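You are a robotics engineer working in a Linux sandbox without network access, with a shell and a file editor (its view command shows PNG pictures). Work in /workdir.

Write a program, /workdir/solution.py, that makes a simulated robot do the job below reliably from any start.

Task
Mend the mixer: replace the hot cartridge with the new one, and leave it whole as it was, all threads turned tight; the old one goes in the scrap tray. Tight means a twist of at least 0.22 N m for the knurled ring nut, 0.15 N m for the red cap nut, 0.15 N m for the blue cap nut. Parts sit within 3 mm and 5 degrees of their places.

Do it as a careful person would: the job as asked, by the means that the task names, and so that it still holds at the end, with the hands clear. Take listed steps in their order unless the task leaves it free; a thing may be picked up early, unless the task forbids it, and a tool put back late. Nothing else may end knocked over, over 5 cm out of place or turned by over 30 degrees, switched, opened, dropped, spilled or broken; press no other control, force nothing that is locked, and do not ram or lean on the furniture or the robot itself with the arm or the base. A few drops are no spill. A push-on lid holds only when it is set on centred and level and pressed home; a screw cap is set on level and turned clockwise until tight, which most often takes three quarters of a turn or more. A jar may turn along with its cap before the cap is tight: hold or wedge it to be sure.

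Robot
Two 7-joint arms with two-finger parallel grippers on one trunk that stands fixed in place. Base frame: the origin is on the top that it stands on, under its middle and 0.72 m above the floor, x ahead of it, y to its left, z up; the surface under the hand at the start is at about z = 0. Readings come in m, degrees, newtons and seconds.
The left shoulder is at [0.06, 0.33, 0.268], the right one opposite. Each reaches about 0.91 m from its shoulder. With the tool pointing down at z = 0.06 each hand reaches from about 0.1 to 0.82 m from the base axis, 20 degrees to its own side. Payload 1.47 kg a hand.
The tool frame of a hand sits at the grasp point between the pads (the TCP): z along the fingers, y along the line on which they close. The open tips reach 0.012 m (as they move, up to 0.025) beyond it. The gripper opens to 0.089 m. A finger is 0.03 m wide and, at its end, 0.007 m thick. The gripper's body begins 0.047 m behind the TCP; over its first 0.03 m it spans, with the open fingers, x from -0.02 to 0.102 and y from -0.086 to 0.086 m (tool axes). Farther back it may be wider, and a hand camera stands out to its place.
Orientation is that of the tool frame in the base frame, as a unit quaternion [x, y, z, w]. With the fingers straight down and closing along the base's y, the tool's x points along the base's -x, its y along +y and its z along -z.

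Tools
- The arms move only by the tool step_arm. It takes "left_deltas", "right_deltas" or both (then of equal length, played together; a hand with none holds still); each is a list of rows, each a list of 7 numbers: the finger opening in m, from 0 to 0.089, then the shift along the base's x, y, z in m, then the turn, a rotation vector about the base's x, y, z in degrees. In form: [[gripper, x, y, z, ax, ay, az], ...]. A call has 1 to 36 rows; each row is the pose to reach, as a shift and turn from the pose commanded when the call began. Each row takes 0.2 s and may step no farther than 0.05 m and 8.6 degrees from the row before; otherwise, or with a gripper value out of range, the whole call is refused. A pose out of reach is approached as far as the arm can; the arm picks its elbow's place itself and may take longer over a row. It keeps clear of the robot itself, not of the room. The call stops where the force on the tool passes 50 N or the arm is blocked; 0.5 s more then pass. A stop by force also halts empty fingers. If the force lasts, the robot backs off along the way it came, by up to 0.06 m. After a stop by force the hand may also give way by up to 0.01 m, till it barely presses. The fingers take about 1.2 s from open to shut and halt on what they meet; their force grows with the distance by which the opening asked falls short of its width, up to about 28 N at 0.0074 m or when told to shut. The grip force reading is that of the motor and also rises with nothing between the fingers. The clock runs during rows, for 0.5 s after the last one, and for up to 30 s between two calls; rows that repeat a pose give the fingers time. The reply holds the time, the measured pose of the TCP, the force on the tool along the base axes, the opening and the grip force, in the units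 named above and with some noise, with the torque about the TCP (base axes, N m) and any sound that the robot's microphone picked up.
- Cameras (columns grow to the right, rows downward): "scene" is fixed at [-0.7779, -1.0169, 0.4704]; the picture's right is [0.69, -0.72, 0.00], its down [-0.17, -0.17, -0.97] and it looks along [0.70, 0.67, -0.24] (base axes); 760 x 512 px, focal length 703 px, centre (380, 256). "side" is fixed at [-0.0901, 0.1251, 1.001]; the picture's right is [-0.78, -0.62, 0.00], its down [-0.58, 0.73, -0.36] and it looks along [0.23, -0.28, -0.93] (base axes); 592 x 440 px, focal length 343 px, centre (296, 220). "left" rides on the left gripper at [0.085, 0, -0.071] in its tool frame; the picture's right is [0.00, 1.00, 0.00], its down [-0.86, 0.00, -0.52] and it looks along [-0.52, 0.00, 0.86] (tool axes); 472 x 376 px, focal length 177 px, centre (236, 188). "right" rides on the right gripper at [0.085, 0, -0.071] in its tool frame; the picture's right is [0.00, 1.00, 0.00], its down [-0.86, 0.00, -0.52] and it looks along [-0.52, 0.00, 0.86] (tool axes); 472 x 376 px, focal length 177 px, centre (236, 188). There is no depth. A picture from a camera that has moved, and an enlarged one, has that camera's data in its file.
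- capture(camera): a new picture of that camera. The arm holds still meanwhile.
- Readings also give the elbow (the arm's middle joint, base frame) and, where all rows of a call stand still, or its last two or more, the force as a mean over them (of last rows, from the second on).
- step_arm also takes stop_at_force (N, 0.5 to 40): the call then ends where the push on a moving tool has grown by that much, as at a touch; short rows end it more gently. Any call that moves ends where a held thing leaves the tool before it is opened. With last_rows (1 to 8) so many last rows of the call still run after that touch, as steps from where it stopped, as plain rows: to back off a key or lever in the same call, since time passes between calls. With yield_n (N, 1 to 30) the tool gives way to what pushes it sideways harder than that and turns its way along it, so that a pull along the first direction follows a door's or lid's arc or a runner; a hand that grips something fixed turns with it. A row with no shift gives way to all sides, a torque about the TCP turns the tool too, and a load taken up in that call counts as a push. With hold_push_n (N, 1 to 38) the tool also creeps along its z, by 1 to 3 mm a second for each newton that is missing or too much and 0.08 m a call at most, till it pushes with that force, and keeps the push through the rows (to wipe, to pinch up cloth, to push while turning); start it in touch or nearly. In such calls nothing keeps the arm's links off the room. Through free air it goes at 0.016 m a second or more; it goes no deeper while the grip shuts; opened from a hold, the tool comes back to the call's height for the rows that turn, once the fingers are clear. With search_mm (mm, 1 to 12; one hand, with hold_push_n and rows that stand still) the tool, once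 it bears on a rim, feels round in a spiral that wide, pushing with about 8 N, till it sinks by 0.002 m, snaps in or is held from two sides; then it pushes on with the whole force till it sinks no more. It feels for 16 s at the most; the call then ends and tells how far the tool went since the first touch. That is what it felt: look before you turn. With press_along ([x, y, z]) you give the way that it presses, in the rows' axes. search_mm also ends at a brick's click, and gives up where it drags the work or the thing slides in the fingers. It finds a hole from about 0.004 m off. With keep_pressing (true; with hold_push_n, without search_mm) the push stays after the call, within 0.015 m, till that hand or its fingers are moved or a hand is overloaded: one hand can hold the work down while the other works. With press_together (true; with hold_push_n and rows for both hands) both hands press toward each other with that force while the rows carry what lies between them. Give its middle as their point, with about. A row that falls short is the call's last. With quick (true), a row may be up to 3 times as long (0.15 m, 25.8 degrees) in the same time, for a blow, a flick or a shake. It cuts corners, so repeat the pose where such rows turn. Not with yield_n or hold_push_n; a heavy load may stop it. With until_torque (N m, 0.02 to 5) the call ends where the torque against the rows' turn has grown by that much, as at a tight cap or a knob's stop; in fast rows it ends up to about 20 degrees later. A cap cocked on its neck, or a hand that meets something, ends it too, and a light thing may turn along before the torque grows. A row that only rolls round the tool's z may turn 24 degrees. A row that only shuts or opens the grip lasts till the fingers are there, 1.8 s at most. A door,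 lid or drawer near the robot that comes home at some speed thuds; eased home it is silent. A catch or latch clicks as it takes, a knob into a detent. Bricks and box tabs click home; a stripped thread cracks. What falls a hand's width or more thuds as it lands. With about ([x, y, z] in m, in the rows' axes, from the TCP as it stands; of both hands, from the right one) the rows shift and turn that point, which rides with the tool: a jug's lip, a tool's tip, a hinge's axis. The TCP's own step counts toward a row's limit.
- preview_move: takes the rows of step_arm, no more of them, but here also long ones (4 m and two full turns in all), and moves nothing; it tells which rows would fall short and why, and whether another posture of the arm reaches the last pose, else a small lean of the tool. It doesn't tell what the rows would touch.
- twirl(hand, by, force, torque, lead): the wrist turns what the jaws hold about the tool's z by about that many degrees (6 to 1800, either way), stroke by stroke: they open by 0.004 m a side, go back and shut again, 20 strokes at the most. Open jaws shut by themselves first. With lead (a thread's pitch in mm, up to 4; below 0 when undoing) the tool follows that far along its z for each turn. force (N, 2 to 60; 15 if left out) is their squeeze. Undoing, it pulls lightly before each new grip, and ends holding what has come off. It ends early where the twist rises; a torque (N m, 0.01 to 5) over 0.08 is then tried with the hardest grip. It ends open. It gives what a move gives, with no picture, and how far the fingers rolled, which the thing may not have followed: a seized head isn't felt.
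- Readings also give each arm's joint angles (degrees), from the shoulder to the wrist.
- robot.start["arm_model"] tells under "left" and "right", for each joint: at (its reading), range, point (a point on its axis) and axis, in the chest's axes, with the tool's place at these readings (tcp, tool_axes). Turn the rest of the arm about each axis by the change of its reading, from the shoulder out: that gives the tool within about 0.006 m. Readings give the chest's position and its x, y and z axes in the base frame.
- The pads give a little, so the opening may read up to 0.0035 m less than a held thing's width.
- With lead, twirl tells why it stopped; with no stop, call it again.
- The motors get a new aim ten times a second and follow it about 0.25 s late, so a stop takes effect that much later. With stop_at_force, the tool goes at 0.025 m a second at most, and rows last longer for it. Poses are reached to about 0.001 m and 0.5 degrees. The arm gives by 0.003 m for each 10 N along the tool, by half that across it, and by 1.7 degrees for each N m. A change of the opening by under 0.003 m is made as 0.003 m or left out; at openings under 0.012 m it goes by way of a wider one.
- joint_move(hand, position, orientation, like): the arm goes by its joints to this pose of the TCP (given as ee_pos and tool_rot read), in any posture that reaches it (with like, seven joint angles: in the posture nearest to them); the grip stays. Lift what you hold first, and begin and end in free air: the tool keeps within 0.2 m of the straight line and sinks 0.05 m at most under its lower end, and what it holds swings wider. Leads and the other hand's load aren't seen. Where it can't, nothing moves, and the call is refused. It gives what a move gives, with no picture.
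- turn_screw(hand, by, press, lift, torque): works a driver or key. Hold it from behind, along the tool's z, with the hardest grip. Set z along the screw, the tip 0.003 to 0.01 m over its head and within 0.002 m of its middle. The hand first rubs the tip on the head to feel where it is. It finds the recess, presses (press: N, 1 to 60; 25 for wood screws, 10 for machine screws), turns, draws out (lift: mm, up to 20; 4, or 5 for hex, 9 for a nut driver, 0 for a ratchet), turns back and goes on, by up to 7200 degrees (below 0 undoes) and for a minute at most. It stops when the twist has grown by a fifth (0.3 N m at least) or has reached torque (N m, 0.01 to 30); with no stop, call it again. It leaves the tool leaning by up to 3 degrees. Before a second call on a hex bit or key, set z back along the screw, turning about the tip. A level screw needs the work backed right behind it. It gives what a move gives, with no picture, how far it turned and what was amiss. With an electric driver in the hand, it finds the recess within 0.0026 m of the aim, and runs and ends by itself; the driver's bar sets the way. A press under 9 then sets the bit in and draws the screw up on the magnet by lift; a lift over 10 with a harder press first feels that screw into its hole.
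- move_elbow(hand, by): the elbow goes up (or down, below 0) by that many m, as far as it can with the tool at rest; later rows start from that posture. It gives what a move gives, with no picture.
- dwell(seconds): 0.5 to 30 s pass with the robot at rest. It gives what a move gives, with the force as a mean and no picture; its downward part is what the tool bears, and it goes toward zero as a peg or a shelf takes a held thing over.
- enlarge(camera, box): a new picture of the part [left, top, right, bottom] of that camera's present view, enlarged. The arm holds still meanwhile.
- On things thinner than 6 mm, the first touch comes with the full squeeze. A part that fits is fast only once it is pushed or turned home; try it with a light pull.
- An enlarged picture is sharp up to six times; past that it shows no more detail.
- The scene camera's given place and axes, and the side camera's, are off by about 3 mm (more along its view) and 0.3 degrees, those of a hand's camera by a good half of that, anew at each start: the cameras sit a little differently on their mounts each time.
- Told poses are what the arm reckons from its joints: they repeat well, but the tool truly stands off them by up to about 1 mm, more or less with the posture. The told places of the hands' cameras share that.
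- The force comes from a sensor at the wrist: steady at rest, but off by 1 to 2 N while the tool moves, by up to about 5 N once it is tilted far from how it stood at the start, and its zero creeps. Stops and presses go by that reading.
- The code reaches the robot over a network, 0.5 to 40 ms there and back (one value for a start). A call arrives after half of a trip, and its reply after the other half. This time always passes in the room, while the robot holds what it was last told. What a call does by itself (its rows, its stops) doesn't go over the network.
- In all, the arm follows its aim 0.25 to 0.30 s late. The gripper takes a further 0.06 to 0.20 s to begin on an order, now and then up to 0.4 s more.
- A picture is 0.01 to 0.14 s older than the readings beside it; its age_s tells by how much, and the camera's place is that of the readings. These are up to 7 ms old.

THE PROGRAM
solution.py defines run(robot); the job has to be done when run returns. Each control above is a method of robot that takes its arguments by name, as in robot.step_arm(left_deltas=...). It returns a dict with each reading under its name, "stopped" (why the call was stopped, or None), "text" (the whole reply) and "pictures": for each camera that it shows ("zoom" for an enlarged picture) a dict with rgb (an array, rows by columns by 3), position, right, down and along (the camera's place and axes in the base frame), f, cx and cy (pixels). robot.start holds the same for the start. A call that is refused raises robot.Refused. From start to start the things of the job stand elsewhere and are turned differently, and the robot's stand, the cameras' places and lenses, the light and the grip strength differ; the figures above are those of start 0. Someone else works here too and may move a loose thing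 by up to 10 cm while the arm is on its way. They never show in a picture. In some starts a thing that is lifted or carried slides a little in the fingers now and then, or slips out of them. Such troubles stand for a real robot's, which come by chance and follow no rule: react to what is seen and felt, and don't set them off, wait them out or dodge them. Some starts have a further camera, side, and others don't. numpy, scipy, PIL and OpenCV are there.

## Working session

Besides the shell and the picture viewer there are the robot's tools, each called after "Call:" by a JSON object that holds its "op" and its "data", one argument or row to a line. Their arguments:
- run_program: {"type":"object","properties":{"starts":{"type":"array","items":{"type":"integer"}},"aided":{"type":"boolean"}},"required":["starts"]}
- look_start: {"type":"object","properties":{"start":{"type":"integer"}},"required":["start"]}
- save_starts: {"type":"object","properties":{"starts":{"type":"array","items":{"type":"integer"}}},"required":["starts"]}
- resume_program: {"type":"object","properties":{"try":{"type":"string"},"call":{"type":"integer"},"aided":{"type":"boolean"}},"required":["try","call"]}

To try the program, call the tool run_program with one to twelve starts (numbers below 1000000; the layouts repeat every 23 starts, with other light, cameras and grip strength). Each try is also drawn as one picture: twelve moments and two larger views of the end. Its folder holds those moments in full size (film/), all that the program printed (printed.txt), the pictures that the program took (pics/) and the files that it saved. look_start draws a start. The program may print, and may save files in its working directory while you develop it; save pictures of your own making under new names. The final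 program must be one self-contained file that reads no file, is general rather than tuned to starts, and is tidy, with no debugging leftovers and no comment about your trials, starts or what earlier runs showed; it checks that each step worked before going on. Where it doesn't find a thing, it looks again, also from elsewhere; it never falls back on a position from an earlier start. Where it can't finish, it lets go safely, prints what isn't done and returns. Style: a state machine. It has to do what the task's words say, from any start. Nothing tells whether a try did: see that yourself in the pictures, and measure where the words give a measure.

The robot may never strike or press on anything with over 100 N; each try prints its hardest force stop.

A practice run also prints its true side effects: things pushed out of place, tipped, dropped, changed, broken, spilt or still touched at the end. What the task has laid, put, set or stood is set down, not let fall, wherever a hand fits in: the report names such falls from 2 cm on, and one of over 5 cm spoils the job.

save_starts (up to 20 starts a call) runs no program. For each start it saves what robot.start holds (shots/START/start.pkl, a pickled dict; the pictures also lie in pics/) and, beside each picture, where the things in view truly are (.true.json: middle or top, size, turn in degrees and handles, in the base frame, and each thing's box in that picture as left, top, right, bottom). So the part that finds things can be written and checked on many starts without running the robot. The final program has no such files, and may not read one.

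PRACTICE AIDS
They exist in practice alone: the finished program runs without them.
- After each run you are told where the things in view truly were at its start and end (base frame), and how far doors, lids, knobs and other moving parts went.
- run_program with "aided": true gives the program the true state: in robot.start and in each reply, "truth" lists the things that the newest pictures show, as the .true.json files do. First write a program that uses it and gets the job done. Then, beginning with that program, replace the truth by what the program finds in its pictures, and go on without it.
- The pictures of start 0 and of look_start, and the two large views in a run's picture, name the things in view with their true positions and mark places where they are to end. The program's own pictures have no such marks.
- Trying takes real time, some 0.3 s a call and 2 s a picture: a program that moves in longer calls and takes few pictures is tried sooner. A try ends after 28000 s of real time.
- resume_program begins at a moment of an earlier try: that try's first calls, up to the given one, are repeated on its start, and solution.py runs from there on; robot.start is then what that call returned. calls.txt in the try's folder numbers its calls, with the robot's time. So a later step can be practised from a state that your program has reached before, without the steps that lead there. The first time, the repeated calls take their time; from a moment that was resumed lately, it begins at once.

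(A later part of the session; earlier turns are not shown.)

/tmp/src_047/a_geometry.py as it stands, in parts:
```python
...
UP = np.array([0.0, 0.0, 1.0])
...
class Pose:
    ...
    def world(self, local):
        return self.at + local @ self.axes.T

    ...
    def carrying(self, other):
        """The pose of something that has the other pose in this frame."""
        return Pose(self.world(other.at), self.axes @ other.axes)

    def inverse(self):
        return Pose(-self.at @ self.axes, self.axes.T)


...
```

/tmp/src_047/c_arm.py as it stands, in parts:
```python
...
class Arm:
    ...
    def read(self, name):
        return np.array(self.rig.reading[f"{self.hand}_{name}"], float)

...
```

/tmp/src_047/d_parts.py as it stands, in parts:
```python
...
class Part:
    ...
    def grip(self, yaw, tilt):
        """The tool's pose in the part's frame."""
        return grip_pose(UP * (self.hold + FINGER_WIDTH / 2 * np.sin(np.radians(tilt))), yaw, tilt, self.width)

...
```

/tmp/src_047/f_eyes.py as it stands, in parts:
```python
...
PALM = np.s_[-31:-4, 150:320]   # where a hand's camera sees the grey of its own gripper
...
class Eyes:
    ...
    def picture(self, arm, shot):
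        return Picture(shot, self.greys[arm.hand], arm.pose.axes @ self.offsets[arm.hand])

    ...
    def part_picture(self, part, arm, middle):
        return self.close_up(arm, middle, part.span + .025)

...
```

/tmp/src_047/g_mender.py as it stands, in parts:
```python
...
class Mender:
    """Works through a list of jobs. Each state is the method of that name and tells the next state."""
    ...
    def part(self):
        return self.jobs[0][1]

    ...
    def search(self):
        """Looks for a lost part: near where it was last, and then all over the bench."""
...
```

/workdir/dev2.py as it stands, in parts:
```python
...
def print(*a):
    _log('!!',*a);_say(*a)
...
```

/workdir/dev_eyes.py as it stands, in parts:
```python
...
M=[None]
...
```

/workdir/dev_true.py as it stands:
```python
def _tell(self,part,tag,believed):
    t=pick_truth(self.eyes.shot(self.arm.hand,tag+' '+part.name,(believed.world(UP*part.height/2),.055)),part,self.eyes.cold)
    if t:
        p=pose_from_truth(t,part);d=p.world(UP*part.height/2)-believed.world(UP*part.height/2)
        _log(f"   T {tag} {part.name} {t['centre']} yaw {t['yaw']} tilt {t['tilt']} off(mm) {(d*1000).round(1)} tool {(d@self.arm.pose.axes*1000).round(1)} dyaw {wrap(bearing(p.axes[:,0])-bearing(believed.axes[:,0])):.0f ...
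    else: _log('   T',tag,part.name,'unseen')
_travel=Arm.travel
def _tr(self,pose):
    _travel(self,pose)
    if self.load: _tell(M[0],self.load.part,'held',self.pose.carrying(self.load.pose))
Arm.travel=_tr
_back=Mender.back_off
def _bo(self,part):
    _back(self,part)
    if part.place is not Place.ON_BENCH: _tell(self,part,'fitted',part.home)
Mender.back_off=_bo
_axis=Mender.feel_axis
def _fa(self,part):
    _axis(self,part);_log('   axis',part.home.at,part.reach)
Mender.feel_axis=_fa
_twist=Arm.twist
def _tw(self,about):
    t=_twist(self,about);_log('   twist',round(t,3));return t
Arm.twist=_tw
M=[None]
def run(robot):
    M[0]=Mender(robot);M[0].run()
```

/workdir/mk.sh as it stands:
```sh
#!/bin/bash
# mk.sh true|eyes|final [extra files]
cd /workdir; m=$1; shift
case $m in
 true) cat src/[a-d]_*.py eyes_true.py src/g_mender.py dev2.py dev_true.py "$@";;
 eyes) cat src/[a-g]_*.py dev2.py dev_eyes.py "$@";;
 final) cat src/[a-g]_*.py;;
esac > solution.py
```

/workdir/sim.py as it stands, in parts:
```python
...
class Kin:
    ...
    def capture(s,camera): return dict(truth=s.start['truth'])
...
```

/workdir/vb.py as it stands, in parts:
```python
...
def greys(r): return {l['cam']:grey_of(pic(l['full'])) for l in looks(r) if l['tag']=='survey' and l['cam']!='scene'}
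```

```bash
cd /workdir && grep -n -B14 -A3 '^!!' runs/047_start188/log.txt | cut -c1-200 | head -60; for s in 181 186; do echo == $s; grep -n -B22 -A3 'SEAT: ' runs/047_start$s/log.txt | cut -c1-130 ; done
```

```text
204-  #196 joint r t=482.5 p=[0.3049, -0.2655, 0.1421] F=[0.1, 0.2, -0.2] Mz=0.01 o=0.0521 g=0.0 q=[14, -39, 1, 165, 1, 54, 154]   
205-   mouth 0.00
206-   E locate ring nut [ 0.2422 -0.3195  0.    ] x0.0 z[0. 0. 1.] score 0.73 
207-@ lift_off old cartridge call 197 t=482.5 cpu=26
208-  #198 step_1 r t=484.2 p=[0.3049, -0.2655, 0.142] F=[0.2, 0.2, -0.1] Mz=0.01 o=0.0207 g=0.1 q=[14, -39, 1, 165, 1, 54, 154]   
209-  #199 joint r t=486.5 p=[0.0688, 0.2189, 0.1547] F=[0.4, 0.4, -0.6] Mz=0.03 o=0.0207 g=0.1 q=[85, 11, 2, 120, 18, 36, 128]   
210-  #200 step_12 r t=489.5 p=[0.0685, 0.2185, 0.1077] F=[0.3, 0.5, -0.2] Mz=0.03 o=0.0207 g=0.0 q=[84, 16, 3, 122, 21, 29, 125] {'stop_a': 5}  
211-  #201 step_4 r t=491.4 p=[0.0688, 0.2187, 0.1081] F=[0.7, 0.9, -0.2] Mz=0.06 o=0.0076 g=27.8 q=[84, 16, 3, 122, 21, 29, 125]   
212-  #202 step_3 r t=492.6 p=[0.0688, 0.2185, 0.1082] F=[0.8, 5.5, -8.8] Mz=0.03 o=0.0076 g=27.9 q=[84, 16, 3, 122, 21, 29, 125]   
213-  #203 step_3 r t=493.8 p=[0.0686, 0.2182, 0.1083] F=[1.4, 5.2, -14.5] Mz=0.01 o=0.0076 g=28.0 q=[84, 16, 3, 122, 20, 30, 125]   
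214-  #204 step_3 r t=494.9 p=[0.0693, 0.2178, 0.1102] F=[0.9, 4.0, -17.9] Mz=0.01 o=0.0076 g=28.3 q=[84, 16, 3, 122, 20, 30, 126]   
215-  #205 step_3 r t=496.9 p=[0.069, 0.2233, 0.1301] F=[0.1, 0.1, 3.7] Mz=0.04 o=0.0081 g=27.5 q=[84, 15, 3, 120, 20, 32, 126]   
216-  #206 step_2 r t=497.9 p=[0.069, 0.2232, 0.1301] F=[-0.1, 1.0, 2.1] Mz=0.03 o=0.0081 g=27.8 q=[84, 15, 3, 120, 20, 32, 126]   
217-  #207 step_4 r t=499.6 p=[0.0695, 0.2197, 0.1631] F=[-0.1, 0.4, -0.3] Mz=0.02 o=0.0076 g=0.7 q=[84, 10, 2, 120, 18, 36, 128]   
218:!! LIFT_OFF: the right hand did not get where it was sent
219-@ recover old cartridge call 207 t=499.6 cpu=26
220-  #208 step_2 r t=500.3 p=[0.0692, 0.2176, 0.1627] F=[0.2, 0.4, -0.7] Mz=0.03 o=0.0 g=22.9 q=[84, 10, 2, 120, 18, 37, 128]  stopped in row 2 (right hand): the held thing left the tool; the command
221:!! RECOVER: the old cartridge slipped from the fingers
222-@ recover old cartridge call 208 t=500.3 cpu=26
223-  #209 step_1 r t=502.4 p=[0.069, 0.2184, 0.1647] F=[0.4, 0.6, -0.4] Mz=0.04 o=0.0339 g=0.0 q=[84, 10, 2, 120, 18, 37, 128]   
224-  #210 step_2 r t=503.4 p=[0.0698, 0.2182, 0.1796] F=[0.4, 0.7, -0.5] Mz=0.04 o=0.0339 g=0.1 q=[84, 9, 2, 119, 17, 39, 129]   
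225-  #211 step_2 r t=504.4 p=[0.0698, 0.2183, 0.1949] F=[0.6, 0.4, -0.4] Mz=0.04 o=0.0339 g=0.0 q=[84, 8, 2, 118, 17, 42, 130]   
226-  #212 step_2 r t=505.3 p=[0.0691, 0.2185, 0.2092] F=[0.4, 0.5, -0.5] Mz=0.03 o=0.0339 g=0.0 q=[83, 7, 2, 116, 16, 44, 130]   
227-@ seat old cartridge call 212 t=505.3 cpu=26
228-  #213 joint r t=506.2 p=[0.069, 0.2187, 0.1714] F=[0.1, 0.3, -0.5] Mz=0.02 o=0.0339 g=0.0 q=[83, 10, 3, 119, 18, 38, 129]   
229-  #214 step_1 r t=507.6 p=[0.069, 0.2186, 0.1712] F=[0.2, 0.5, -0.5] Mz=0.03 o=0.0 g=22.7 q=[83, 10, 3, 119, 18, 38, 129]   
230-  #215 step_12 r t=510.6 p=[0.0688, 0.219, 0.1238] F=[0.3, 0.2, -0.3] Mz=0.02 o=0.0 g=22.6 q=[86, 15, 1, 122, 21, 32, 125] {'stop_a': 4}  
231-  #216 step_2 r t=511.5 p=[0.0692, 0.2183, 0.1711] F=[0.4, 0.3, -0.6] Mz=0.03 o=0.0 g=22.5 q=[86, 10, 0, 119, 18, 38, 128]   
232-  #217 step_1 r t=512.9 p=[0.0693, 0.2184, 0.1711] F=[0.1, 0.4, -0.3] Mz=0.02 o=0.0168 g=0.2 q=[86, 10, 0, 119, 18, 38, 128]   
233:!! SEAT: the old cartridge is not home in the valve
234-@ recover old cartridge call 217 t=512.9 cpu=26
235-  #218 step_2 r t=513.9 p=[0.069, 0.2187, 0.1861] F=[0.3, 0.4, -0.5] Mz=0.03 o=0.0168 g=0.0 q=[86, 9, 0, 118, 18, 40, 129]   
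236-  #219 step_2 r t=514.8 p=[0.069, 0.2193, 0.2017] F=[0.5, 0.3, -0.5] Mz=0.03 o=0.0168 g=0.1 q=[86, 8, 0, 117, 17, 42, 130]   
--
265-  #246 joint l t=569.7 p=[-0.2327, 0.7192, 0.3723] F=[0.0, -0.2, 0.1] Mz=0.01 o=0.0888 g=0.1 q=[-126, 9, -1, 80, 0, 97, 23]   
266-  #247 joint l t=571.4 p=[0.1709, 0.6657, 0.4844] F=[0.0, -0.4, -0.2] Mz=0.03 o=0.0888 g=0.1 q=[-71, -21, -4, 96, 5, 100, 26]   
267-  #248 joint l t=574.0 p=[0.2501, 0.2501, 0.3993] F=[0.1, 0.2, -0.2] Mz=0.01 o=0.0888 g=0.0 q=[22, -50, 1, 127, 0, 102, 22]   
268-  #249 joint l t=577.7 p=[-0.0329, 0.1793, 0.1148] F=[-0.2, -0.2, -0.3] Mz=0.01 o=0.0888 g=0.0 q=[120, -44, -2, 171, 2, 65, 134]   
269-  #250 joint l t=578.9 p=[-0.1118, 0.1885, 0.1388] F=[0.2, -0.3, 0.1] Mz=0.0 o=0.0888 g=0.1 q=[136, -49, 5, 170, 4, 58, 157]   
270-   E locate old cartridge [-0.0709  0.2151  0.01  ] x155.2 z[1.   0.07 0.  ] score 0.62 
271-  #252 step_1 l t=581.1 p=[-0.1114, 0.1885, 0.1383] F=[0.2, -0.4, -0.3] Mz=0.01 o=0.0336 g=0.0 q=[136, -49, 5, 171, 4, 58, 157]   
272-  #253 joint l t=582.3 p=[-0.0555, 0.2159, 0.0829] F=[-0.2, -0.1, -0.4] Mz=0.02 o=0.0336 g=0.1 q=[148, -27, 2, 168, -11, 64, 161]   
273-   E still_there old cartridge True score 0.62 
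274-  #255 step_13 l t=586.3 p=[-0.0558, 0.2158, 0.0328] F=[-0.1, 0.1, -0.3] Mz=-0.01 o=0.0336 g=0.0 q=[142, -15, 8, 170, -13, 50, 163] {'stop_a': 5}  
275-  #256 step_1 l t=587.7 p=[-0.0558, 0.2158, 0.0327] F=[-0.2, -0.3, -0.3] Mz=0.01 o=0.0196 g=27.9 q=[142, -15, 8, 170, -13, 50, 163]   
276-  #257 step_6 l t=589.5 p=[-0.0558, 0.2168, 0.0829] F=[-0.2, -0.1, -1.6] Mz=0.01 o=0.0196 g=28.0 q=[144, -27, 7, 168, -9, 64, 159]   
277-@ scrap old cartridge call 257 t=589.5 cpu=64
278-  #258 joint l t=602.8 p=[-0.0628, 0.1852, 0.1494] F=[0.7, -0.4, -1.1] Mz=-0.01 o=0.0 g=22.2 q=[150, -53, 8, 172, -18, 71, 158]  stopped (left hand): the held thing left the tool; the commanded po
279:!! SCRAP: the old cartridge slipped from the fingers
280-@ recover old cartridge call 258 t=602.8 cpu=76
281-  #259 step_1 l t=604.2 p=[-0.0626, 0.1852, 0.1489] F=[0.6, -0.2, -0.9] Mz=-0.01 o=0.0339 g=0.1 q=[150, -53, 8, 172, -18, 71, 158]   
282-@ search old cartridge call 259 t=604.2 cpu=76
== 181
262-  #249 step_3 r t=567.8 p=[0.0726, 0.2156, 0.1249] F=[1.3, 0.1, -0.2] Mz=0.06 o=0.0076 g=27.7 q=[84, 14, 2, 121, 21, 33, 122] 
263-  #250 step_3 r t=568.9 p=[0.0725, 0.2156, 0.1219] F=[1.8, -0.2, 0.6] Mz=0.06 o=0.0076 g=28.2 q=[84, 15, 2, 121, 22, 33, 121] 
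264-  #251 step_3 r t=570.1 p=[0.0729, 0.2156, 0.1173] F=[1.5, -0.2, 0.2] Mz=0.06 o=0.0076 g=27.6 q=[84, 15, 2, 121, 22, 32, 121] 
265-  #252 step_3 r t=571.2 p=[0.0726, 0.2165, 0.1131] F=[1.2, -0.1, 0.6] Mz=0.05 o=0.0076 g=28.1 q=[84, 16, 2, 121, 22, 32, 121] 
266-  #253 step_3 r t=572.4 p=[0.0724, 0.2152, 0.1095] F=[2.3, -0.6, 0.2] Mz=0.06 o=0.0076 g=27.7 q=[84, 16, 2, 122, 22, 31, 121] 
267-  #254 step_3 r t=573.5 p=[0.0726, 0.2161, 0.1056] F=[1.0, 0.1, -0.1] Mz=0.05 o=0.0076 g=27.8 q=[84, 17, 3, 122, 23, 30, 120] 
268-  #255 step_3 r t=574.6 p=[0.0731, 0.216, 0.1016] F=[1.6, 0.0, 0.9] Mz=0.05 o=0.0076 g=27.8 q=[83, 17, 3, 122, 23, 30, 120]   
269-  #256 step_3 r t=575.8 p=[0.0725, 0.2151, 0.0974] F=[2.1, -1.3, 0.6] Mz=0.05 o=0.0076 g=27.9 q=[84, 18, 3, 122, 23, 29, 120] 
270-  #257 step_3 r t=576.9 p=[0.0723, 0.2151, 0.0931] F=[1.5, -0.4, -0.4] Mz=0.05 o=0.0076 g=28.1 q=[83, 18, 3, 122, 24, 29, 119]
271-  #258 step_3 r t=578.1 p=[0.0737, 0.2159, 0.0902] F=[2.2, -0.4, 2.1] Mz=0.05 o=0.0076 g=28.4 q=[83, 18, 3, 122, 24, 28, 119] 
272-  #259 step_3 r t=579.2 p=[0.0735, 0.2152, 0.0882] F=[3.5, -3.1, 5.4] Mz=0.07 o=0.0076 g=27.8 q=[83, 19, 3, 122, 24, 28, 119] 
273-  #260 step_3 r t=580.3 p=[0.073, 0.2161, 0.0871] F=[2.5, -3.5, 9.6] Mz=0.03 o=0.0076 g=27.6 q=[83, 19, 3, 122, 24, 28, 119]  
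274-  #261 step_3 r t=581.5 p=[0.074, 0.216, 0.0864] F=[3.3, -4.9, 14.6] Mz=0.04 o=0.0076 g=27.8 q=[83, 19, 3, 122, 24, 27, 119]  
275-  #262 step_2 r t=582.4 p=[0.0732, 0.2136, 0.0856] F=[1.0, 0.2, -0.7] Mz=0.04 o=0.0076 g=27.7 q=[83, 19, 3, 122, 23, 29, 119] 
276-  #263 step_1 r t=583.4 p=[0.0735, 0.2138, 0.0861] F=[0.8, 0.3, 0.2] Mz=0.04 o=0.0168 g=0.2 q=[83, 19, 3, 122, 23, 29, 119]   
277-  #264 step_3 r t=584.5 p=[0.0739, 0.2139, 0.1553] F=[0.9, 0.6, 0.1] Mz=0.06 o=0.0168 g=0.0 q=[83, 11, 2, 120, 19, 38, 124]   
278-@ seat new cartridge call 264 t=584.5 cpu=30
279-  #265 joint r t=585.3 p=[0.0695, 0.219, 0.1704] F=[1.0, 0.3, 0.1] Mz=0.05 o=0.0168 g=0.1 q=[84, 10, 2, 119, 18, 39, 125]   
280-  #266 step_1 r t=586.4 p=[0.0694, 0.2191, 0.1704] F=[0.9, 0.3, 0.0] Mz=0.06 o=0.0 g=22.8 q=[84, 10, 2, 119, 18, 39, 125]   
281-  #267 step_12 r t=589.4 p=[0.0696, 0.2188, 0.1237] F=[0.8, 0.4, 0.2] Mz=0.04 o=0.0 g=23.1 q=[83, 15, 3, 121, 21, 32, 122] {'s
282-  #268 step_2 r t=590.3 p=[0.0701, 0.2191, 0.1714] F=[0.8, 0.3, 0.1] Mz=0.04 o=0.0 g=22.4 q=[83, 10, 3, 118, 18, 39, 126]   
283-  #269 step_1 r t=591.5 p=[0.07, 0.2192, 0.1705] F=[0.7, 0.5, 0.3] Mz=0.04 o=0.0168 g=0.0 q=[83, 10, 3, 119, 18, 39, 125]   
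284:!! SEAT: the new cartridge is not home in the valve
285-@ recover new cartridge call 269 t=591.5 cpu=30
286-  #270 step_2 r t=592.4 p=[0.0698, 0.2191, 0.1865] F=[0.8, 0.5, 0.0] Mz=0.04 o=0.0168 g=0.0 q=[83, 9, 3, 118, 18, 41, 126]   
287-  #271 step_2 r t=593.4 p=[0.0695, 0.2187, 0.2008] F=[1.0, 0.4, 0.2] Mz=0.05 o=0.0168 g=0.0 q=[83, 8, 3, 116, 17, 43, 127]   
== 186
250-  #237 step_11 r t=574.0 p=[0.0726, 0.2254, 0.1488] F=[-0.2, 0.4, 0.0] Mz=0.01 o=0.0075 g=27.9 q=[80, 13, 6, 120, 19, 33, 127]
251-  #238 step_2 r t=591.2 p=[0.0702, 0.2295, 0.1455] F=[-2.3, 0.7, 7.1] Mz=-0.01 o=0.0075 g=27.7 q=[79, 14, 8, 120, 19, 32, 126]
252-  #239 step_11 r t=592.2 p=[0.0708, 0.2281, 0.1451] F=[0.3, 0.2, -0.5] Mz=0.02 o=0.0075 g=27.4 q=[79, 14, 7, 120, 18, 33, 126]
253-  #240 step_10 r t=594.0 p=[0.071, 0.2273, 0.1297] F=[-0.1, 0.3, -0.9] Mz=0.01 o=0.0075 g=27.7 q=[79, 15, 7, 120, 18, 32, 128]
254-  #241 step_7 r t=596.2 p=[0.0721, 0.2274, 0.108] F=[0.6, 0.2, 0.7] Mz=0.03 o=0.0075 g=28.0 q=[80, 18, 7, 120, 17, 30, 128] {'
255-  #242 step_1 r t=597.0 p=[0.072, 0.2274, 0.1078] F=[1.4, -0.6, 3.7] Mz=0.03 o=0.0075 g=27.8 q=[80, 18, 7, 120, 16, 30, 129] {
256-  #243 step_3 r t=598.2 p=[0.0712, 0.2268, 0.1022] F=[0.6, -1.7, 1.4] Mz=0.01 o=0.0075 g=27.7 q=[80, 19, 7, 120, 17, 30, 128] 
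257-  #244 step_3 r t=599.4 p=[0.0729, 0.2272, 0.099] F=[1.9, -0.9, 2.9] Mz=0.02 o=0.0075 g=27.6 q=[80, 19, 7, 120, 17, 29, 128]  
258-  #245 step_3 r t=600.5 p=[0.0732, 0.2279, 0.097] F=[2.4, -0.6, 4.6] Mz=0.02 o=0.0075 g=28.3 q=[80, 19, 7, 120, 17, 28, 128]  
259-  #246 step_3 r t=601.7 p=[0.0712, 0.2271, 0.0903] F=[1.7, -0.7, 1.5] Mz=0.02 o=0.0075 g=28.2 q=[80, 20, 7, 120, 17, 28, 128] 
260-  #247 step_3 r t=602.9 p=[0.0709, 0.2276, 0.0896] F=[1.2, -1.4, 5.4] Mz=0.03 o=0.0075 g=28.2 q=[80, 20, 7, 120, 17, 28, 128] 
261-  #248 step_3 r t=604.1 p=[0.0728, 0.2286, 0.0877] F=[1.7, -2.4, 9.1] Mz=0.0 o=0.0075 g=27.8 q=[80, 20, 7, 120, 17, 27, 128]  
262-  #249 step_3 r t=605.2 p=[0.073, 0.2291, 0.087] F=[1.9, -0.8, 11.9] Mz=0.01 o=0.0075 g=28.0 q=[80, 20, 7, 120, 17, 26, 127]  
263-  #250 step_2 r t=606.2 p=[0.0738, 0.2264, 0.0871] F=[-0.3, 0.0, -0.8] Mz=-0.01 o=0.0075 g=27.5 q=[80, 20, 7, 120, 16, 28, 129
264-  #251 step_1 r t=607.4 p=[0.0744, 0.2269, 0.0873] F=[0.0, 0.2, 0.1] Mz=0.0 o=0.0168 g=0.3 q=[81, 20, 6, 120, 16, 27, 129]   
265-  #252 step_3 r t=608.5 p=[0.0738, 0.2267, 0.1328] F=[0.0, -0.2, 0.0] Mz=-0.01 o=0.0168 g=0.2 q=[81, 15, 6, 118, 14, 34, 131] 
266-@ seat new cartridge call 252 t=608.5 cpu=31
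267-  #253 joint r t=609.5 p=[0.0689, 0.2189, 0.171] F=[0.0, 0.0, -0.2] Mz=0.0 o=0.0168 g=0.0 q=[87, 10, -1, 120, 19, 38, 128]   
268-  #254 step_1 r t=610.6 p=[0.0691, 0.2191, 0.1713] F=[0.1, 0.0, 0.0] Mz=0.0 o=0.0 g=22.3 q=[87, 10, -1, 120, 19, 38, 128]   
269-  #255 step_12 r t=613.6 p=[0.0686, 0.2186, 0.124] F=[0.0, -0.2, 0.3] Mz=-0.01 o=0.0 g=22.5 q=[86, 14, 1, 122, 22, 31, 125] {'
270-  #256 step_2 r t=614.6 p=[0.0694, 0.2186, 0.1713] F=[-0.4, 0.3, -0.4] Mz=-0.01 o=0.0 g=22.5 q=[86, 10, 0, 120, 18, 38, 128]  
271-  #257 step_1 r t=615.8 p=[0.0687, 0.2183, 0.1714] F=[-0.1, 0.2, 0.0] Mz=0.0 o=0.0168 g=0.0 q=[86, 10, 0, 120, 18, 38, 128]   
272:!! SEAT: the new cartridge is not home in the valve
273-@ recover new cartridge call 257 t=615.8 cpu=31
274-  #258 step_2 r t=616.8 p=[0.0697, 0.2187, 0.1863] F=[-0.3, -0.2, 0.1] Mz=-0.02 o=0.0168 g=0.0 q=[86, 8, 0, 119, 18, 40, 129] 
275-  #259 step_2 r t=617.7 p=[0.0687, 0.2185, 0.2016] F=[-0.1, 0.4, 0.4] Mz=-0.01 o=0.0168 g=0.0 q=[86, 7, 0, 118, 17, 42, 130]  
```

```bash
cd /workdir && for s in 181 186; do echo == $s; awk '/^@ pick_up new cartridge/{c++} c==1' runs/047_start$s/log.txt | head -26 | cut -c1-230 | sed -E 's/ q=\[[^]]*\]//' ;  grep -A14 '^!! SEAT' runs/047_start$s/log.txt | grep -E 'E spot|^@' ; done; ls runs/047_start181 runs/047_start181/film
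```

```text
== 181
@ pick_up new cartridge call 229 t=509.8 cpu=29
  #230 joint r t=512.3 p=[0.1198, 0.1784, 0.1675] F=[0.1, -0.1, -0.1] Mz=0.02 o=0.0336 g=0.2   
   E locate new cartridge [0.1992 0.208  0.    ] x0.0 z[0. 0. 1.] score 0.76 
  #232 step_1 r t=513.7 p=[0.1203, 0.178, 0.1676] F=[0.0, -0.2, -0.1] Mz=0.02 o=0.0336 g=0.1   
  #233 joint r t=514.8 p=[0.2064, 0.2069, 0.1283] F=[-0.1, 0.7, 0.5] Mz=0.05 o=0.0336 g=0.0   
   E still_there new cartridge True score 0.76 
  #235 step_13 r t=518.1 p=[0.2072, 0.2066, 0.0785] F=[0.7, 0.6, 0.3] Mz=0.04 o=0.0336 g=0.0 {'stop_a': 5}  
  #236 step_1 r t=519.4 p=[0.2072, 0.2066, 0.0783] F=[0.5, 0.8, 0.2] Mz=0.05 o=0.0076 g=27.9   
  #237 step_6 r t=521.1 p=[0.207, 0.2063, 0.1287] F=[0.5, 0.6, -0.5] Mz=0.04 o=0.0076 g=27.8   
@ fit new cartridge call 237 t=521.1 cpu=30
  #238 joint r t=523.0 p=[0.0699, 0.219, 0.1549] F=[0.9, 0.4, -0.6] Mz=0.05 o=0.0076 g=27.8   
  #239 step_13 r t=524.1 p=[0.0699, 0.2193, 0.1532] F=[0.5, 0.3, 0.8] Mz=0.04 o=0.0076 g=27.8 {'stop_a': 4} stopped in row 3 (right hand): the force on the tool changed by as much as was asked; the
  #240 step_13 r t=525.2 p=[0.07, 0.2196, 0.1531] F=[0.7, 0.2, 0.7] Mz=0.05 o=0.0076 g=28.3 {'stop_a': 4} stopped in row 3 (right hand): the force on the tool changed by as much as was asked; the c
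  #241 step_2 r t=542.4 p=[0.0697, 0.2198, 0.15] F=[-0.1, 1.4, 6.5] Mz=0.08 o=0.008 g=28.2 {'hold_p': 8, 'search': 4}  ['the right tool went since the first touch: [-0.0001, -0.0006, -0.0028]']
  #242 step_12 r t=543.4 p=[0.0703, 0.219, 0.1503] F=[0.6, 0.7, 1.0] Mz=0.04 o=0.0076 g=28.0 {'stop_a': 4} stopped in row 2 (right hand): the force on the tool changed by as much as was asked; the c
  #243 step_12 r t=544.4 p=[0.0708, 0.2183, 0.1504] F=[0.8, 0.5, 0.8] Mz=0.07 o=0.0076 g=27.8 {'stop_a': 4} stopped in row 2 (right hand): the force on the tool changed by as much as was asked; the 
  #244 step_2 r t=561.6 p=[0.0725, 0.2177, 0.1477] F=[1.2, 1.1, 6.5] Mz=0.06 o=0.0076 g=27.6 {'hold_p': 8, 'search': 4}  ['the right tool went since the first touch: [0.0017, -0.0017, -0.0023]']
  #245 step_11 r t=562.6 p=[0.0718, 0.2168, 0.1465] F=[0.9, 0.4, -0.2] Mz=0.06 o=0.0076 g=28.0 {'stop_a': 4} stopped in row 2 (right hand): the force on the tool changed by as much as was asked; the
  #246 step_11 r t=564.4 p=[0.0722, 0.2162, 0.1341] F=[0.9, 0.3, -0.5] Mz=0.05 o=0.0076 g=28.0 {'stop_a': 4} stopped in row 6 (right hand): the force on the tool changed by as much as was asked; the
  #247 step_8 r t=565.5 p=[0.0724, 0.216, 0.1336] F=[0.7, 0.7, -0.2] Mz=0.05 o=0.0076 g=28.1 {'stop_a': 4} stopped in row 3 (right hand): the force on the tool changed by as much as was asked; the c
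  #248 step_3 r t=566.6 p=[0.0725, 0.2154, 0.1292] F=[1.1, 0.1, -0.6] Mz=0.05 o=0.0076 g=28.0   
  #249 step_3 r t=567.8 p=[0.0726, 0.2156, 0.1249] F=[1.3, 0.1, -0.2] Mz=0.06 o=0.0076 g=27.7   
  #250 step_3 r t=568.9 p=[0.0725, 0.2156, 0.1219] F=[1.8, -0.2, 0.6] Mz=0.06 o=0.0076 g=28.2   
  #251 step_3 r t=570.1 p=[0.0729, 0.2156, 0.1173] F=[1.5, -0.2, 0.2] Mz=0.06 o=0.0076 g=27.6   
  #252 step_3 r t=571.2 p=[0.0726, 0.2165, 0.1131] F=[1.2, -0.1, 0.6] Mz=0.05 o=0.0076 g=28.1   
  #253 step_3 r t=572.4 p=[0.0724, 0.2152, 0.1095] F=[2.3, -0.6, 0.2] Mz=0.06 o=0.0076 g=27.7   
@ recover new cartridge call 269 t=591.5 cpu=30
@ search new cartridge call 272 t=594.3 cpu=30
   E spot new cartridge [0.0963 0.1796 0.0139] x-59.0 z[-0.31  0.51  0.81] score 0.60 
== 186
@ pick_up new cartridge call 219 t=517.3 cpu=29
  #220 joint r t=520.2 p=[0.1588, 0.2095, 0.1682] F=[0.2, -0.1, 0.1] Mz=-0.01 o=0.0335 g=0.0   
   E locate new cartridge [0.2225 0.2645 0.    ] x0.0 z[0. 0. 1.] score 0.77 
  #222 step_1 r t=521.7 p=[0.1589, 0.2093, 0.1684] F=[0.3, -0.1, -0.1] Mz=-0.01 o=0.0335 g=0.1   
  #223 joint r t=524.5 p=[0.2368, 0.2467, 0.1251] F=[-0.1, 0.1, 0.0] Mz=0.0 o=0.0335 g=0.1   
   E still_there new cartridge True score 0.77 
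  #225 step_13 r t=527.8 p=[0.2272, 0.2592, 0.0783] F=[-0.1, 0.4, -0.4] Mz=0.01 o=0.0335 g=0.0 {'stop_a': 5}  
  #226 step_1 r t=529.2 p=[0.2271, 0.2591, 0.0782] F=[-0.4, 0.4, -0.3] Mz=0.01 o=0.0075 g=27.9   
  #227 step_6 r t=531.0 p=[0.2373, 0.2465, 0.1257] F=[0.2, 0.3, -0.6] Mz=0.01 o=0.0075 g=27.5   
@ fit new cartridge call 227 t=531.0 cpu=30
  #228 joint r t=532.1 p=[0.2048, 0.219, 0.124] F=[0.2, 0.2, -0.7] Mz=0.0 o=0.0075 g=27.7   
  #229 joint r t=533.1 p=[0.0686, 0.2183, 0.155] F=[0.0, 0.6, -0.7] Mz=0.01 o=0.0081 g=27.8   
  #230 step_13 r t=534.2 p=[0.069, 0.2192, 0.1542] F=[0.3, 0.3, 0.5] Mz=0.02 o=0.0081 g=27.6 {'stop_a': 4} stopped in row 3 (right hand): the force on the tool changed by as much as was asked; the c
  #231 step_13 r t=535.3 p=[0.0694, 0.2188, 0.1542] F=[-0.4, 0.1, 0.8] Mz=-0.01 o=0.0075 g=27.5 {'stop_a': 4} stopped in row 3 (right hand): the force on the tool changed by as much as was asked; th
  #232 step_2 r t=552.5 p=[0.0693, 0.2189, 0.1516] F=[-0.3, 0.2, 7.4] Mz=0.0 o=0.0081 g=27.9 {'hold_p': 8, 'search': 4}  ['the right tool went since the first touch: [-0.0002, -0.0007, -0.0024]']
  #233 step_12 r t=553.6 p=[0.0693, 0.2202, 0.1517] F=[0.5, 0.2, 0.5] Mz=0.03 o=0.0081 g=27.7 {'stop_a': 4} stopped in row 3 (right hand): the force on the tool changed by as much as was asked; the 
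  #234 step_12 r t=554.6 p=[0.0695, 0.2206, 0.1517] F=[-0.7, 0.2, 0.3] Mz=-0.01 o=0.0075 g=27.9 {'stop_a': 4} stopped in row 3 (right hand): the force on the tool changed by as much as was asked; th
  #235 step_2 r t=571.8 p=[0.0727, 0.2234, 0.1494] F=[-1.8, 0.6, 8.3] Mz=0.01 o=0.0075 g=28.2 {'hold_p': 8, 'search': 4}  ['the right tool went since the first touch: [0.0029, 0.0027, -0.0022]']
  #236 step_12 r t=572.9 p=[0.0727, 0.2245, 0.1492] F=[0.0, -0.3, 0.5] Mz=0.02 o=0.0075 g=27.5 {'stop_a': 4} stopped in row 3 (right hand): the force on the tool changed by as much as was asked; the
  #237 step_11 r t=574.0 p=[0.0726, 0.2254, 0.1488] F=[-0.2, 0.4, 0.0] Mz=0.01 o=0.0075 g=27.9 {'stop_a': 4} stopped in row 3 (right hand): the force on the tool changed by as much as was asked; the
  #238 step_2 r t=591.2 p=[0.0702, 0.2295, 0.1455] F=[-2.3, 0.7, 7.1] Mz=-0.01 o=0.0075 g=27.7 {'hold_p': 8, 'search': 4}  ['the right tool went since the first touch: [-0.0024, 0.0041, -0.0033]']
  #239 step_11 r t=592.2 p=[0.0708, 0.2281, 0.1451] F=[0.3, 0.2, -0.5] Mz=0.02 o=0.0075 g=27.4 {'stop_a': 4} stopped in row 3 (right hand): the force on the tool changed by as much as was asked; the
  #240 step_10 r t=594.0 p=[0.071, 0.2273, 0.1297] F=[-0.1, 0.3, -0.9] Mz=0.01 o=0.0075 g=27.7 {'stop_a': 4} stopped in row 6 (right hand): the force on the tool changed by as much as was asked; the
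  #241 step_7 r t=596.2 p=[0.0721, 0.2274, 0.108] F=[0.6, 0.2, 0.7] Mz=0.03 o=0.0075 g=28.0 {'stop_a': 4} stopped in row 7 (right hand): the force on the tool changed by as much as was asked; the co
  #242 step_1 r t=597.0 p=[0.072, 0.2274, 0.1078] F=[1.4, -0.6, 3.7] Mz=0.03 o=0.0075 g=27.8 {'stop_a': 4}  
  #243 step_3 r t=598.2 p=[0.0712, 0.2268, 0.1022] F=[0.6, -1.7, 1.4] Mz=0.01 o=0.0075 g=27.7   
@ recover new cartridge call 257 t=615.8 cpu=31
@ search new cartridge call 259 t=617.7 cpu=31
   E spot new cartridge [0.1091 0.1887 0.018 ] x-109.8 z[-0.16  0.99  0.  ] score 0.63 
   E spot red cap nut [0.2185 0.2    0.    ] x0.0 z[0. 0. 1.] score 0.80 
@ pick_up new cartridge call 267 t=624.4 cpu=34
runs/047_start181:
calls.txt
film
film.png
log.txt
looks.jsonl
pics
printed.txt
solution.py

runs/047_start181/film:
00_0s.png
01_40s.png
02_81s.png
03_119s.png
04_175s.png
05_250s.png
06_394s.png
07_542s.png
08_704s.png
09_826s.png
10_970s.png
11_1119s.png
```

```bash
cd /workdir && python3 -c "
from PIL import Image
im=Image.open('runs/047_start181/film/07_542s.png'); print(im.size)
"; ls runs/047_start186/film; cat runs/047_start181/printed.txt | head; cat runs/047_start186/printed.txt; sed -n 225,245p runs/047_start181/calls.txt | cut -c1-200
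```

```text
(640, 400)
00_0s.png
01_37s.png
02_78s.png
03_129s.png
04_187s.png
05_270s.png
06_377s.png
07_522s.png
08_693s.png
09_855s.png
10_999s.png
11_1160s.png
SEAT: the new cartridge is not home in the valve
The mixer is mended.
SEAT: the new cartridge is not home in the valve
PICK_UP: the lever slipped from the fingers
The mixer is mended.
225 509.8 s enlarge
226 512.3 s joint_move
227 512.3 s enlarge
228 513.7 s step_arm
229 514.8 s joint_move
230 514.8 s enlarge
231 518.1 s step_arm
232 519.4 s step_arm
233 521.1 s step_arm
234 523.0 s joint_move
235 524.1 s step_arm
236 525.2 s step_arm
237 542.4 s step_arm
238 543.4 s step_arm
239 544.4 s step_arm
240 561.6 s step_arm
241 562.6 s step_arm
242 564.4 s step_arm
243 565.5 s step_arm
244 566.6 s step_arm
245 567.8 s step_arm
```

View /workdir/runs/047_start181/film/07_542s.png

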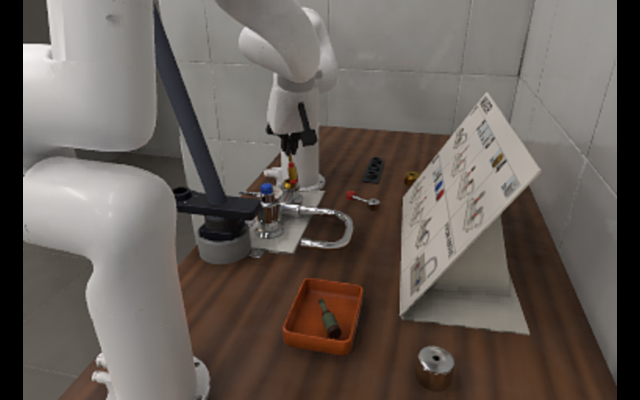

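```bash
cd /workdir && python3 -c "
from PIL import Image
im=Image.open('runs/047_start181/film/07_542s.png').crop((240,100,350,230)).resize((770,910),Image.LANCZOS); im.save('/tmp/z.png')
"; cat dev2.py | head -60; cat dev_eyes.py | head -50
```

```text
import time as _time
np.set_printoptions(precision=4,suppress=True,linewidth=200)
_say=print
def _log(*a): open('log.txt','a').write(' '.join(map(str,a))+'\n')
def print(*a):
    _log('!!',*a);_say(*a)
_call=Rig.call
def _logged(self,control,**k):
    self.n=getattr(self,'n',0)+1
    try: r=_call(self,control,**k)
    except Declined as e:
        _log(f'  #{self.n} DECLINED',str(e)[:150]);raise
    if control in('step_arm','joint_move','dwell'):
        h=k.get('hand') or ('left' if 'left_deltas' in k else 'right')
        rows=k.get(h+'_deltas',[])
        opt={a[:6]:b for a,b in k.items() if a in('stop_at_force','until_torque','hold_push_n','search_mm')}
        ex=[l[:200] for l in r['text'].split('\n') if not l.startswith(('left','right','time','chest','stopped','truth'))]
        _log(f"  #{self.n} {control[:5]}{len(rows) or ''} {h[0]} t={r['time']} p={r[h+'_ee_pos']} F={r[h+'_ft_force']} Mz={r[h+'_moment'][2]} o={r[h+'_opening']} g={r[h+'_finger_force']} q={[round(x) for x in r[h+'_joint angles']]} {opt or ''} {r['stopped'] or ''} {ex or ''}")
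    return r
Rig.call=_logged
def _wrap(name):
    f=getattr(Mender,name)
    def g(self):
        _log(f"@ {name} {self.part.name if self.jobs else ''} call {getattr(self.rig,'n',0)} t={self.rig.reading['time']} cpu={_time.process_time():.0f}")
        return f(self)
    setattr(Mender,name,g)
for _s in State:
    if _s.name not in('DONE','NEXT_JOB'): _wrap(_s.name.lower())
import json as _json
_TAG=['']
_NAMES={'red cap nut':'red cap nut','lever':'tap lever','shroud':'chrome shroud','ring nut':'knurled ring nut','old cartridge':'hot cartridge','new cartridge':'new cartridge'}
_call2=Rig.call
_TRUTH=[None]
def _pics(self,control,**k):
    r=_call2(self,control,**k)
    if control in('capture','enlarge'):
        _TRUTH[0]=r.get('truth');e=M[0].eyes;a=self.arms.get(k['camera'])
        open('looks.jsonl','a').write(_json.dumps(dict(n=self.n,cam=k['camera'],zoom=control=='enlarge',tag=_TAG[0],truth=r.get('truth'),grey=np.array(e.greys.get(k['camera'],0)).tolist(),offset=(a.pose.axes@e.offsets[a.hand]).tolist() if a else 0))+'\n')
    return r
Rig.call=_pics
def _show(p): return f"{p.at} x{bearing(p.axes[:,0]):.1f} z{p.axes[:,2].round(2)}" if isinstance(p,Pose) else str(p)
def _eye(name):
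    f=getattr(Eyes,name)
    def g(self,*a):
        part=next((x for x in a if isinstance(x,Part)),None)
        _TAG[0]=name+(' '+part.name if part else '')
        R=r=f(self,*a);ex=''
        if isinstance(r,Sighting): _SCORE[0]=r.score;r=r.pose
        if part and _TRUTH[0]:
            ts=[t for t in _TRUTH[0] if t['name']==_NAMES[part.name]]
            ref=r.world(vec(.022 if part.rod else 0,0,part.height/2)) if isinstance(r,Pose) and name!='mixer' else part.home.at
            if ts:
                t=min(ts,key=lambda t:length(vec(t['centre'])-ref));ex=f"TRUE {t['centre']} yaw {t['yaw']} tilt {t['tilt']} err {((ref-t['centre'])*1000).round(1)}"
        _log('   E',name,part.name if part else '',[_show(x) for x in r] if isinstance(r,tuple) else _show(r),'score %.2f'%_SCORE[0],ex)
        return R
    setattr(Eyes,name,g)
for _n in('survey','mixer','tray','in_tray','locate','spot','still_there','rod_yaw','correct','end_on'): _eye(_n)
_SCORE=[0];_sure=Sighting.sure.fget
def _su(s): _SCORE[0]=s.score;return _sure(s)
Sighting.sure=property(_su)
_axis=Mender.feel_axis
def _fa(self,part):
    _axis(self,part);_log('   axis',part.home.at,part.reach)
Mender.feel_axis=_fa
_twist=Arm.twist
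def _tw(self,about):
    t=_twist(self,about);_log('   twist',round(t,3));return t
Arm.twist=_tw
_sr=Picture.shows_ring
def _sr2(s,*a):
    v=_sr(s,*a);_log('   mouth %.2f'%v);return v
Picture.shows_ring=_sr2
M=[None]
def run(robot):
    M[0]=Mender(robot);M[0].run()
```

View /tmp/z.png

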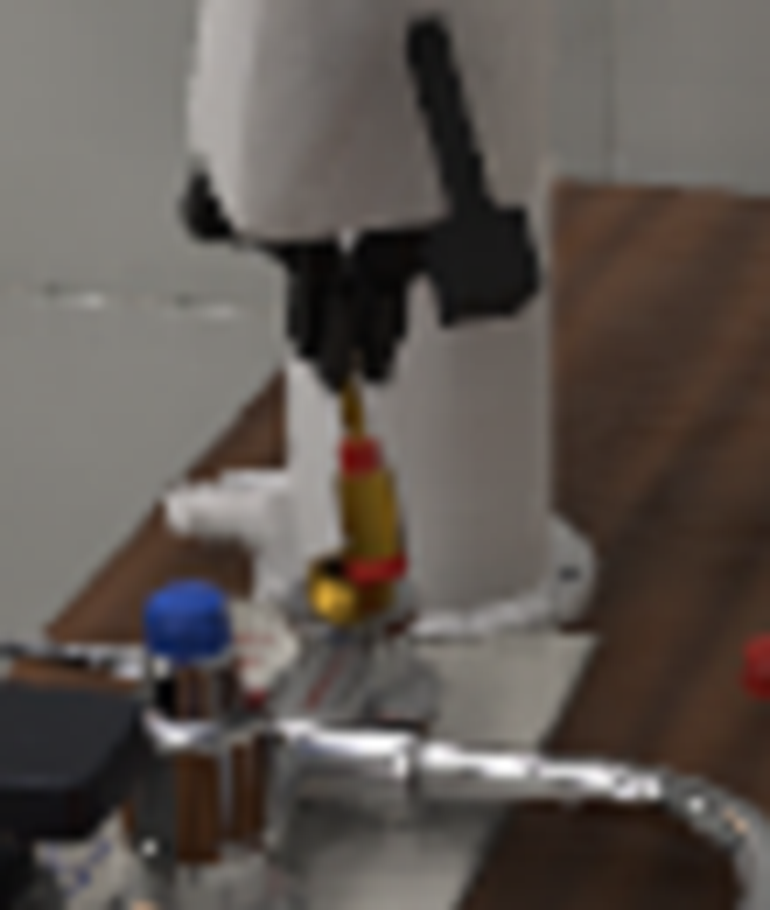

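```bash
cd /workdir && cat > fs.py <<'E'
import re,glob,sys
for d in sorted(glob.glob('runs/0[2-9]*_start*')):
    try: L=open(d+'/log.txt').read().split('\n')
    except: continue
    i=0
    while i<len(L):
        if L[i].startswith('@ fit '):
            j=i+1
            while j<len(L) and not L[j].startswith('@'): j+=1
            S=L[i+1:j]
            z=lambda l: float(re.search(r'p=\[[^,]*, [^,]*, ([^\]]*)\]',l).group(1))
            if any("'search'" in l for l in S):
                js=[l for l in S if ' joint ' in l]
                st=[l for l in S if 'stop_a' in l]
                print(d[5:],L[i].split(' call')[0][6:],'hover',z(js[-1]) if js else None,'first',z(st[0]),'searches',sum("'search'" in l for l in S),'last',z(st[-1]),[l[:50] for l in L[i:j+8] if l.startswith('!!')])
            i=j
        else: i+=1
E
python3 fs.py; ls -d runs/0[2-9]*_start* | wc -l
```

```text
025_start16 red cap nut hover 0.1572 first 0.1364 searches 1 last 0.132 []
025_start45 shroud hover 0.1633 first 0.1082 searches 1 last 0.081 []
025_start45 red cap nut hover 0.1565 first 0.1369 searches 1 last 0.1337 []
025_start6 lever hover 0.1569 first 0.1394 searches 3 last 0.1107 []
029_start51 shroud hover 0.1599 first 0.1084 searches 1 last 0.0752 []
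031_start78 red cap nut hover 0.1568 first 0.1394 searches 1 last 0.1342 []
031_start83 shroud hover 0.1636 first 0.1115 searches 1 last 0.0802 ['!! FIT: the right hand did not get where it was se']
031_start85 shroud hover 0.1635 first 0.1114 searches 1 last 0.081 []
031_start85 red cap nut hover 0.157 first 0.1379 searches 1 last 0.1349 []
032_start107 red cap nut hover 0.153 first 0.1346 searches 4 last 0.1343 ['!! DROP red cap nut at [ 0.0593 -0.0753  0.1466] s', '!! FIT: the red cap nut slipped from the fingers']
032_start110 new cartridge hover 0.1557 first 0.1479 searches 1 last 0.1333 []
033_start118 shroud hover 0.1642 first 0.1116 searches 1 last 0.0816 []
033_start119 lever hover 0.1582 first 0.1383 searches 1 last 0.1106 []
033_start122 lever hover 0.1581 first 0.1391 searches 1 last 0.112 []
034_start129 shroud hover 0.1634 first 0.1103 searches 1 last 0.0799 ['!! PICK_UP: the fingers met something on their way']
034_start130 red cap nut hover 0.1529 first 0.1337 searches 1 last 0.1287 []
034_start138 ring nut hover 0.1566 first 0.1306 searches 1 last 0.086 []
035_start117 ring nut hover 0.1583 first 0.0893 searches 1 last 0.0826 []
035_start117 red cap nut hover 0.1565 first 0.1396 searches 1 last 0.1334 []
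037_start165 shroud hover 0.1635 first 0.1138 searches 1 last 0.0863 []
037_start179 red cap nut hover 0.1569 first 0.1365 searches 1 last 0.1318 []
047_start181 new cartridge hover 0.1549 first 0.1532 searches 2 last 0.1336 ['!! SEAT: the new cartridge is not home in the valv']
047_start183 shroud hover 0.1635 first 0.1023 searches 1 last 0.0813 []
047_start186 new cartridge hover 0.155 first 0.1542 searches 3 last 0.1078 ['!! SEAT: the new cartridge is not home in the valv']
130
```

```bash
cd /workdir && grep -hE ' joint .* g=2[0-9]' runs/0[3-9]*_start*/log.txt | sed -E 's/.* joint (.) .*p=\[([^,]*), ([^,]*), ([^]]*)\].* o=([0-9.]*).*/\1 \2 \3 \4 \5/' | awk '$5>0.003{n++; if($2<0.0||$4>0.25) print} END{print n}' | head -30; for s in 182 183 186; do grep -A3 '^@ fit new' runs/047_start$s/log.txt | head -4 | cut -c1-100; done; grep -n -E '^2(2[2-9]|3[01]) ' runs/047_start186/calls.txt; cat dev_drag.py | head -40
```

```text
r -0.0026 0.1594 0.1536 0.0276
r -0.0602 0.1586 0.157 0.0074
l -0.0715 0.1902 0.1292 0.0077
l 0.2863 0.2741 0.3934 0.0196
l 0.4253 0.1566 0.3793 0.0196
l 0.3161 -0.1028 0.3289 0.0196
l -0.0046 0.1652 0.0755 0.0368
l 0.2429 0.167 0.3746 0.0455
l 0.4856 0.4213 0.2819 0.0455
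r -0.0698 0.1485 0.1472 0.0461
l 0.2781 0.2811 0.3672 0.0196
l 0.426 0.1705 0.359 0.0196
l 0.3165 -0.1033 0.329 0.0196
r -0.0137 0.1504 0.1747 0.0449
2239
@ fit new cartridge call 227 t=510.1 cpu=22
  #228 joint r t=512.0 p=[0.0694, 0.2192, 0.1551] F=[0.0, -0.5, -0.9] Mz=0.01 o=0.0075 g=27.8 q=[88,
  #229 step_13 r t=514.1 p=[0.0689, 0.2195, 0.1303] F=[0.2, -0.6, -0.5] Mz=-0.01 o=0.0075 g=28.0 q=[
  #230 step_7 r t=515.1 p=[0.0689, 0.2194, 0.1303] F=[0.2, -0.6, -0.4] Mz=0.0 o=0.0075 g=28.5 q=[87,
@ fit new cartridge call 236 t=544.6 cpu=43
  #237 joint r t=546.2 p=[0.0703, 0.2188, 0.1557] F=[0.7, 0.1, -0.4] Mz=0.02 o=0.0074 g=28.1 q=[86, 
  #238 step_13 r t=548.4 p=[0.0706, 0.2189, 0.1296] F=[0.4, 0.6, -0.3] Mz=0.03 o=0.0074 g=28.1 q=[86
  #239 step_7 r t=549.5 p=[0.0706, 0.219, 0.1296] F=[0.2, 0.0, 0.4] Mz=0.02 o=0.0074 g=28.2 q=[86, 1
@ fit new cartridge call 227 t=531.0 cpu=30
  #228 joint r t=532.1 p=[0.2048, 0.219, 0.124] F=[0.2, 0.2, -0.7] Mz=0.0 o=0.0075 g=27.7 q=[72, 20,
  #229 joint r t=533.1 p=[0.0686, 0.2183, 0.155] F=[0.0, 0.6, -0.7] Mz=0.01 o=0.0081 g=27.8 q=[83, 1
  #230 step_13 r t=534.2 p=[0.069, 0.2192, 0.1542] F=[0.3, 0.3, 0.5] Mz=0.02 o=0.0081 g=27.6 q=[82, 
222:222 521.7 s step_arm
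223:223 524.5 s joint_move
224:224 524.6 s enlarge
225:225 527.8 s step_arm
226:226 529.2 s step_arm
227:227 531.0 s step_arm
228:228 532.1 s joint_move
229:229 533.1 s joint_move
230:230 534.2 s step_arm
231:231 535.3 s step_arm
# dev only: from a resumed moment, fetch one lost part and set it aside
CASES={606:('lever',.164,-.021),803:('lever',.149,-.2),481:('old cartridge',.171,-.123),510:('new cartridge',-.012,.108),1051:('red cap nut',-.048,.085),1173:('shroud',.024,-.236),47:('new cartridge',.156,-.054)}
def WHICH(y,t): return CASES[min(CASES,key=lambda k:abs(k-t))]
_pd=Mender.plan_drag
def _pd2(s,p):
    d=_pd(s,p);_log('   DRAG',d and (d[0].hand,d[1].at,d[1].axes[:,2],bearing(d[1].axes[:,0]),d[2]));return d
Mender.plan_drag=_pd2
def run(robot):
    m=M[0]=Mender(robot);T={t['name']:t for t in robot.start['truth']} if robot.start.get('truth') else {}
    Eyes.mixer=lambda s,arm,rough,cap:rough
    sv=Eyes.survey
    def survey(s):
        _,tray,leaflet,rack=sv(s);mixer=standing(vec(.065,round((tray.at[1]+.375)/.075)*.075,0))
        s.floors['plate']=standing(mixer.at-vec(0,.075,0)),PLATE_SIZE
        return mixer,tray,leaflet,rack
    Eyes.survey=survey
    Eyes.spot,sp=(lambda *a:best_of([])),Eyes.spot
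    m.rig.arms=dict(sorted(m.rig.arms.items(),key=lambda kv:abs(kv[1].aim.at[1])));del UNSEEN[1:];go=Arm.go;Arm.go=lambda a,p:a.aim.at[2]<.15 and go(a,a.aim.raised(.1))
    m.survey();Eyes.spot=sp;Arm.go=go
    y=m.mixer.at[1];name,x,dy=WHICH(y,robot.start['time'])
    i=[p.name for p in m.parts].index(name);p=m.parts[i]
    for o in m.parts[:min(i+1,5)]: m.note(o,Place.LOST)
    m.note(p,Place.LOST,standing(vec(.065+x,y-.075+dy,0)));m.jobs=[(Goal.MOVED,p)]
    Mender.survey=lambda s:State.NEXT_JOB
    m.run()
```

```bash
cd /workdir && cat > dev_held.py <<'E'
import pickle
def run(robot):
    m=M[0]=Mender(robot);arm=m.rig.arms['right'];e=m.eyes;part=m.parts[-1]
    shot=robot.capture(camera='right')['pictures']['right']
    grey=np.median(shot['rgb'][PALM],axis=(0,1));e.greys['right']=grey;e.overviews['right']=e.picture(arm,shot),arm.pose
    tilt=np.degrees(np.arccos(-arm.pose.axes[2,2]));tilt=round(tilt/3)*3
    pose=arm.pose.carrying(part.grip(0,tilt).inverse())
    shots=[];c=m.rig.call
    def call(*a,**k):
        r=c(*a,**k);shots.append(r['pictures']['zoom']);return r
    m.rig.call=call
    e.part_picture(part,arm,pose.world(UP*.02))
    pickle.dump((shots[0],grey,arm.pose.at,arm.pose.axes,tilt),open('held.pkl','wb'))
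E
./mk.sh eyes dev_held.py; for s in 182 183 184 185; do grep -B1 -A2 -m1 -n "$(grep -A1 '^@ fit new' runs/047_start$s/log.txt | sed -n 2p | sed -E 's/.* t=([0-9.]*) .*/\1/') s" runs/047_start$s/calls.txt | head -2 | tail -1; done
```

```text
228:228 512.0 s joint_move
237:237 546.2 s joint_move
208:208 498.1 s joint_move
204:204 481.4 s joint_move
```

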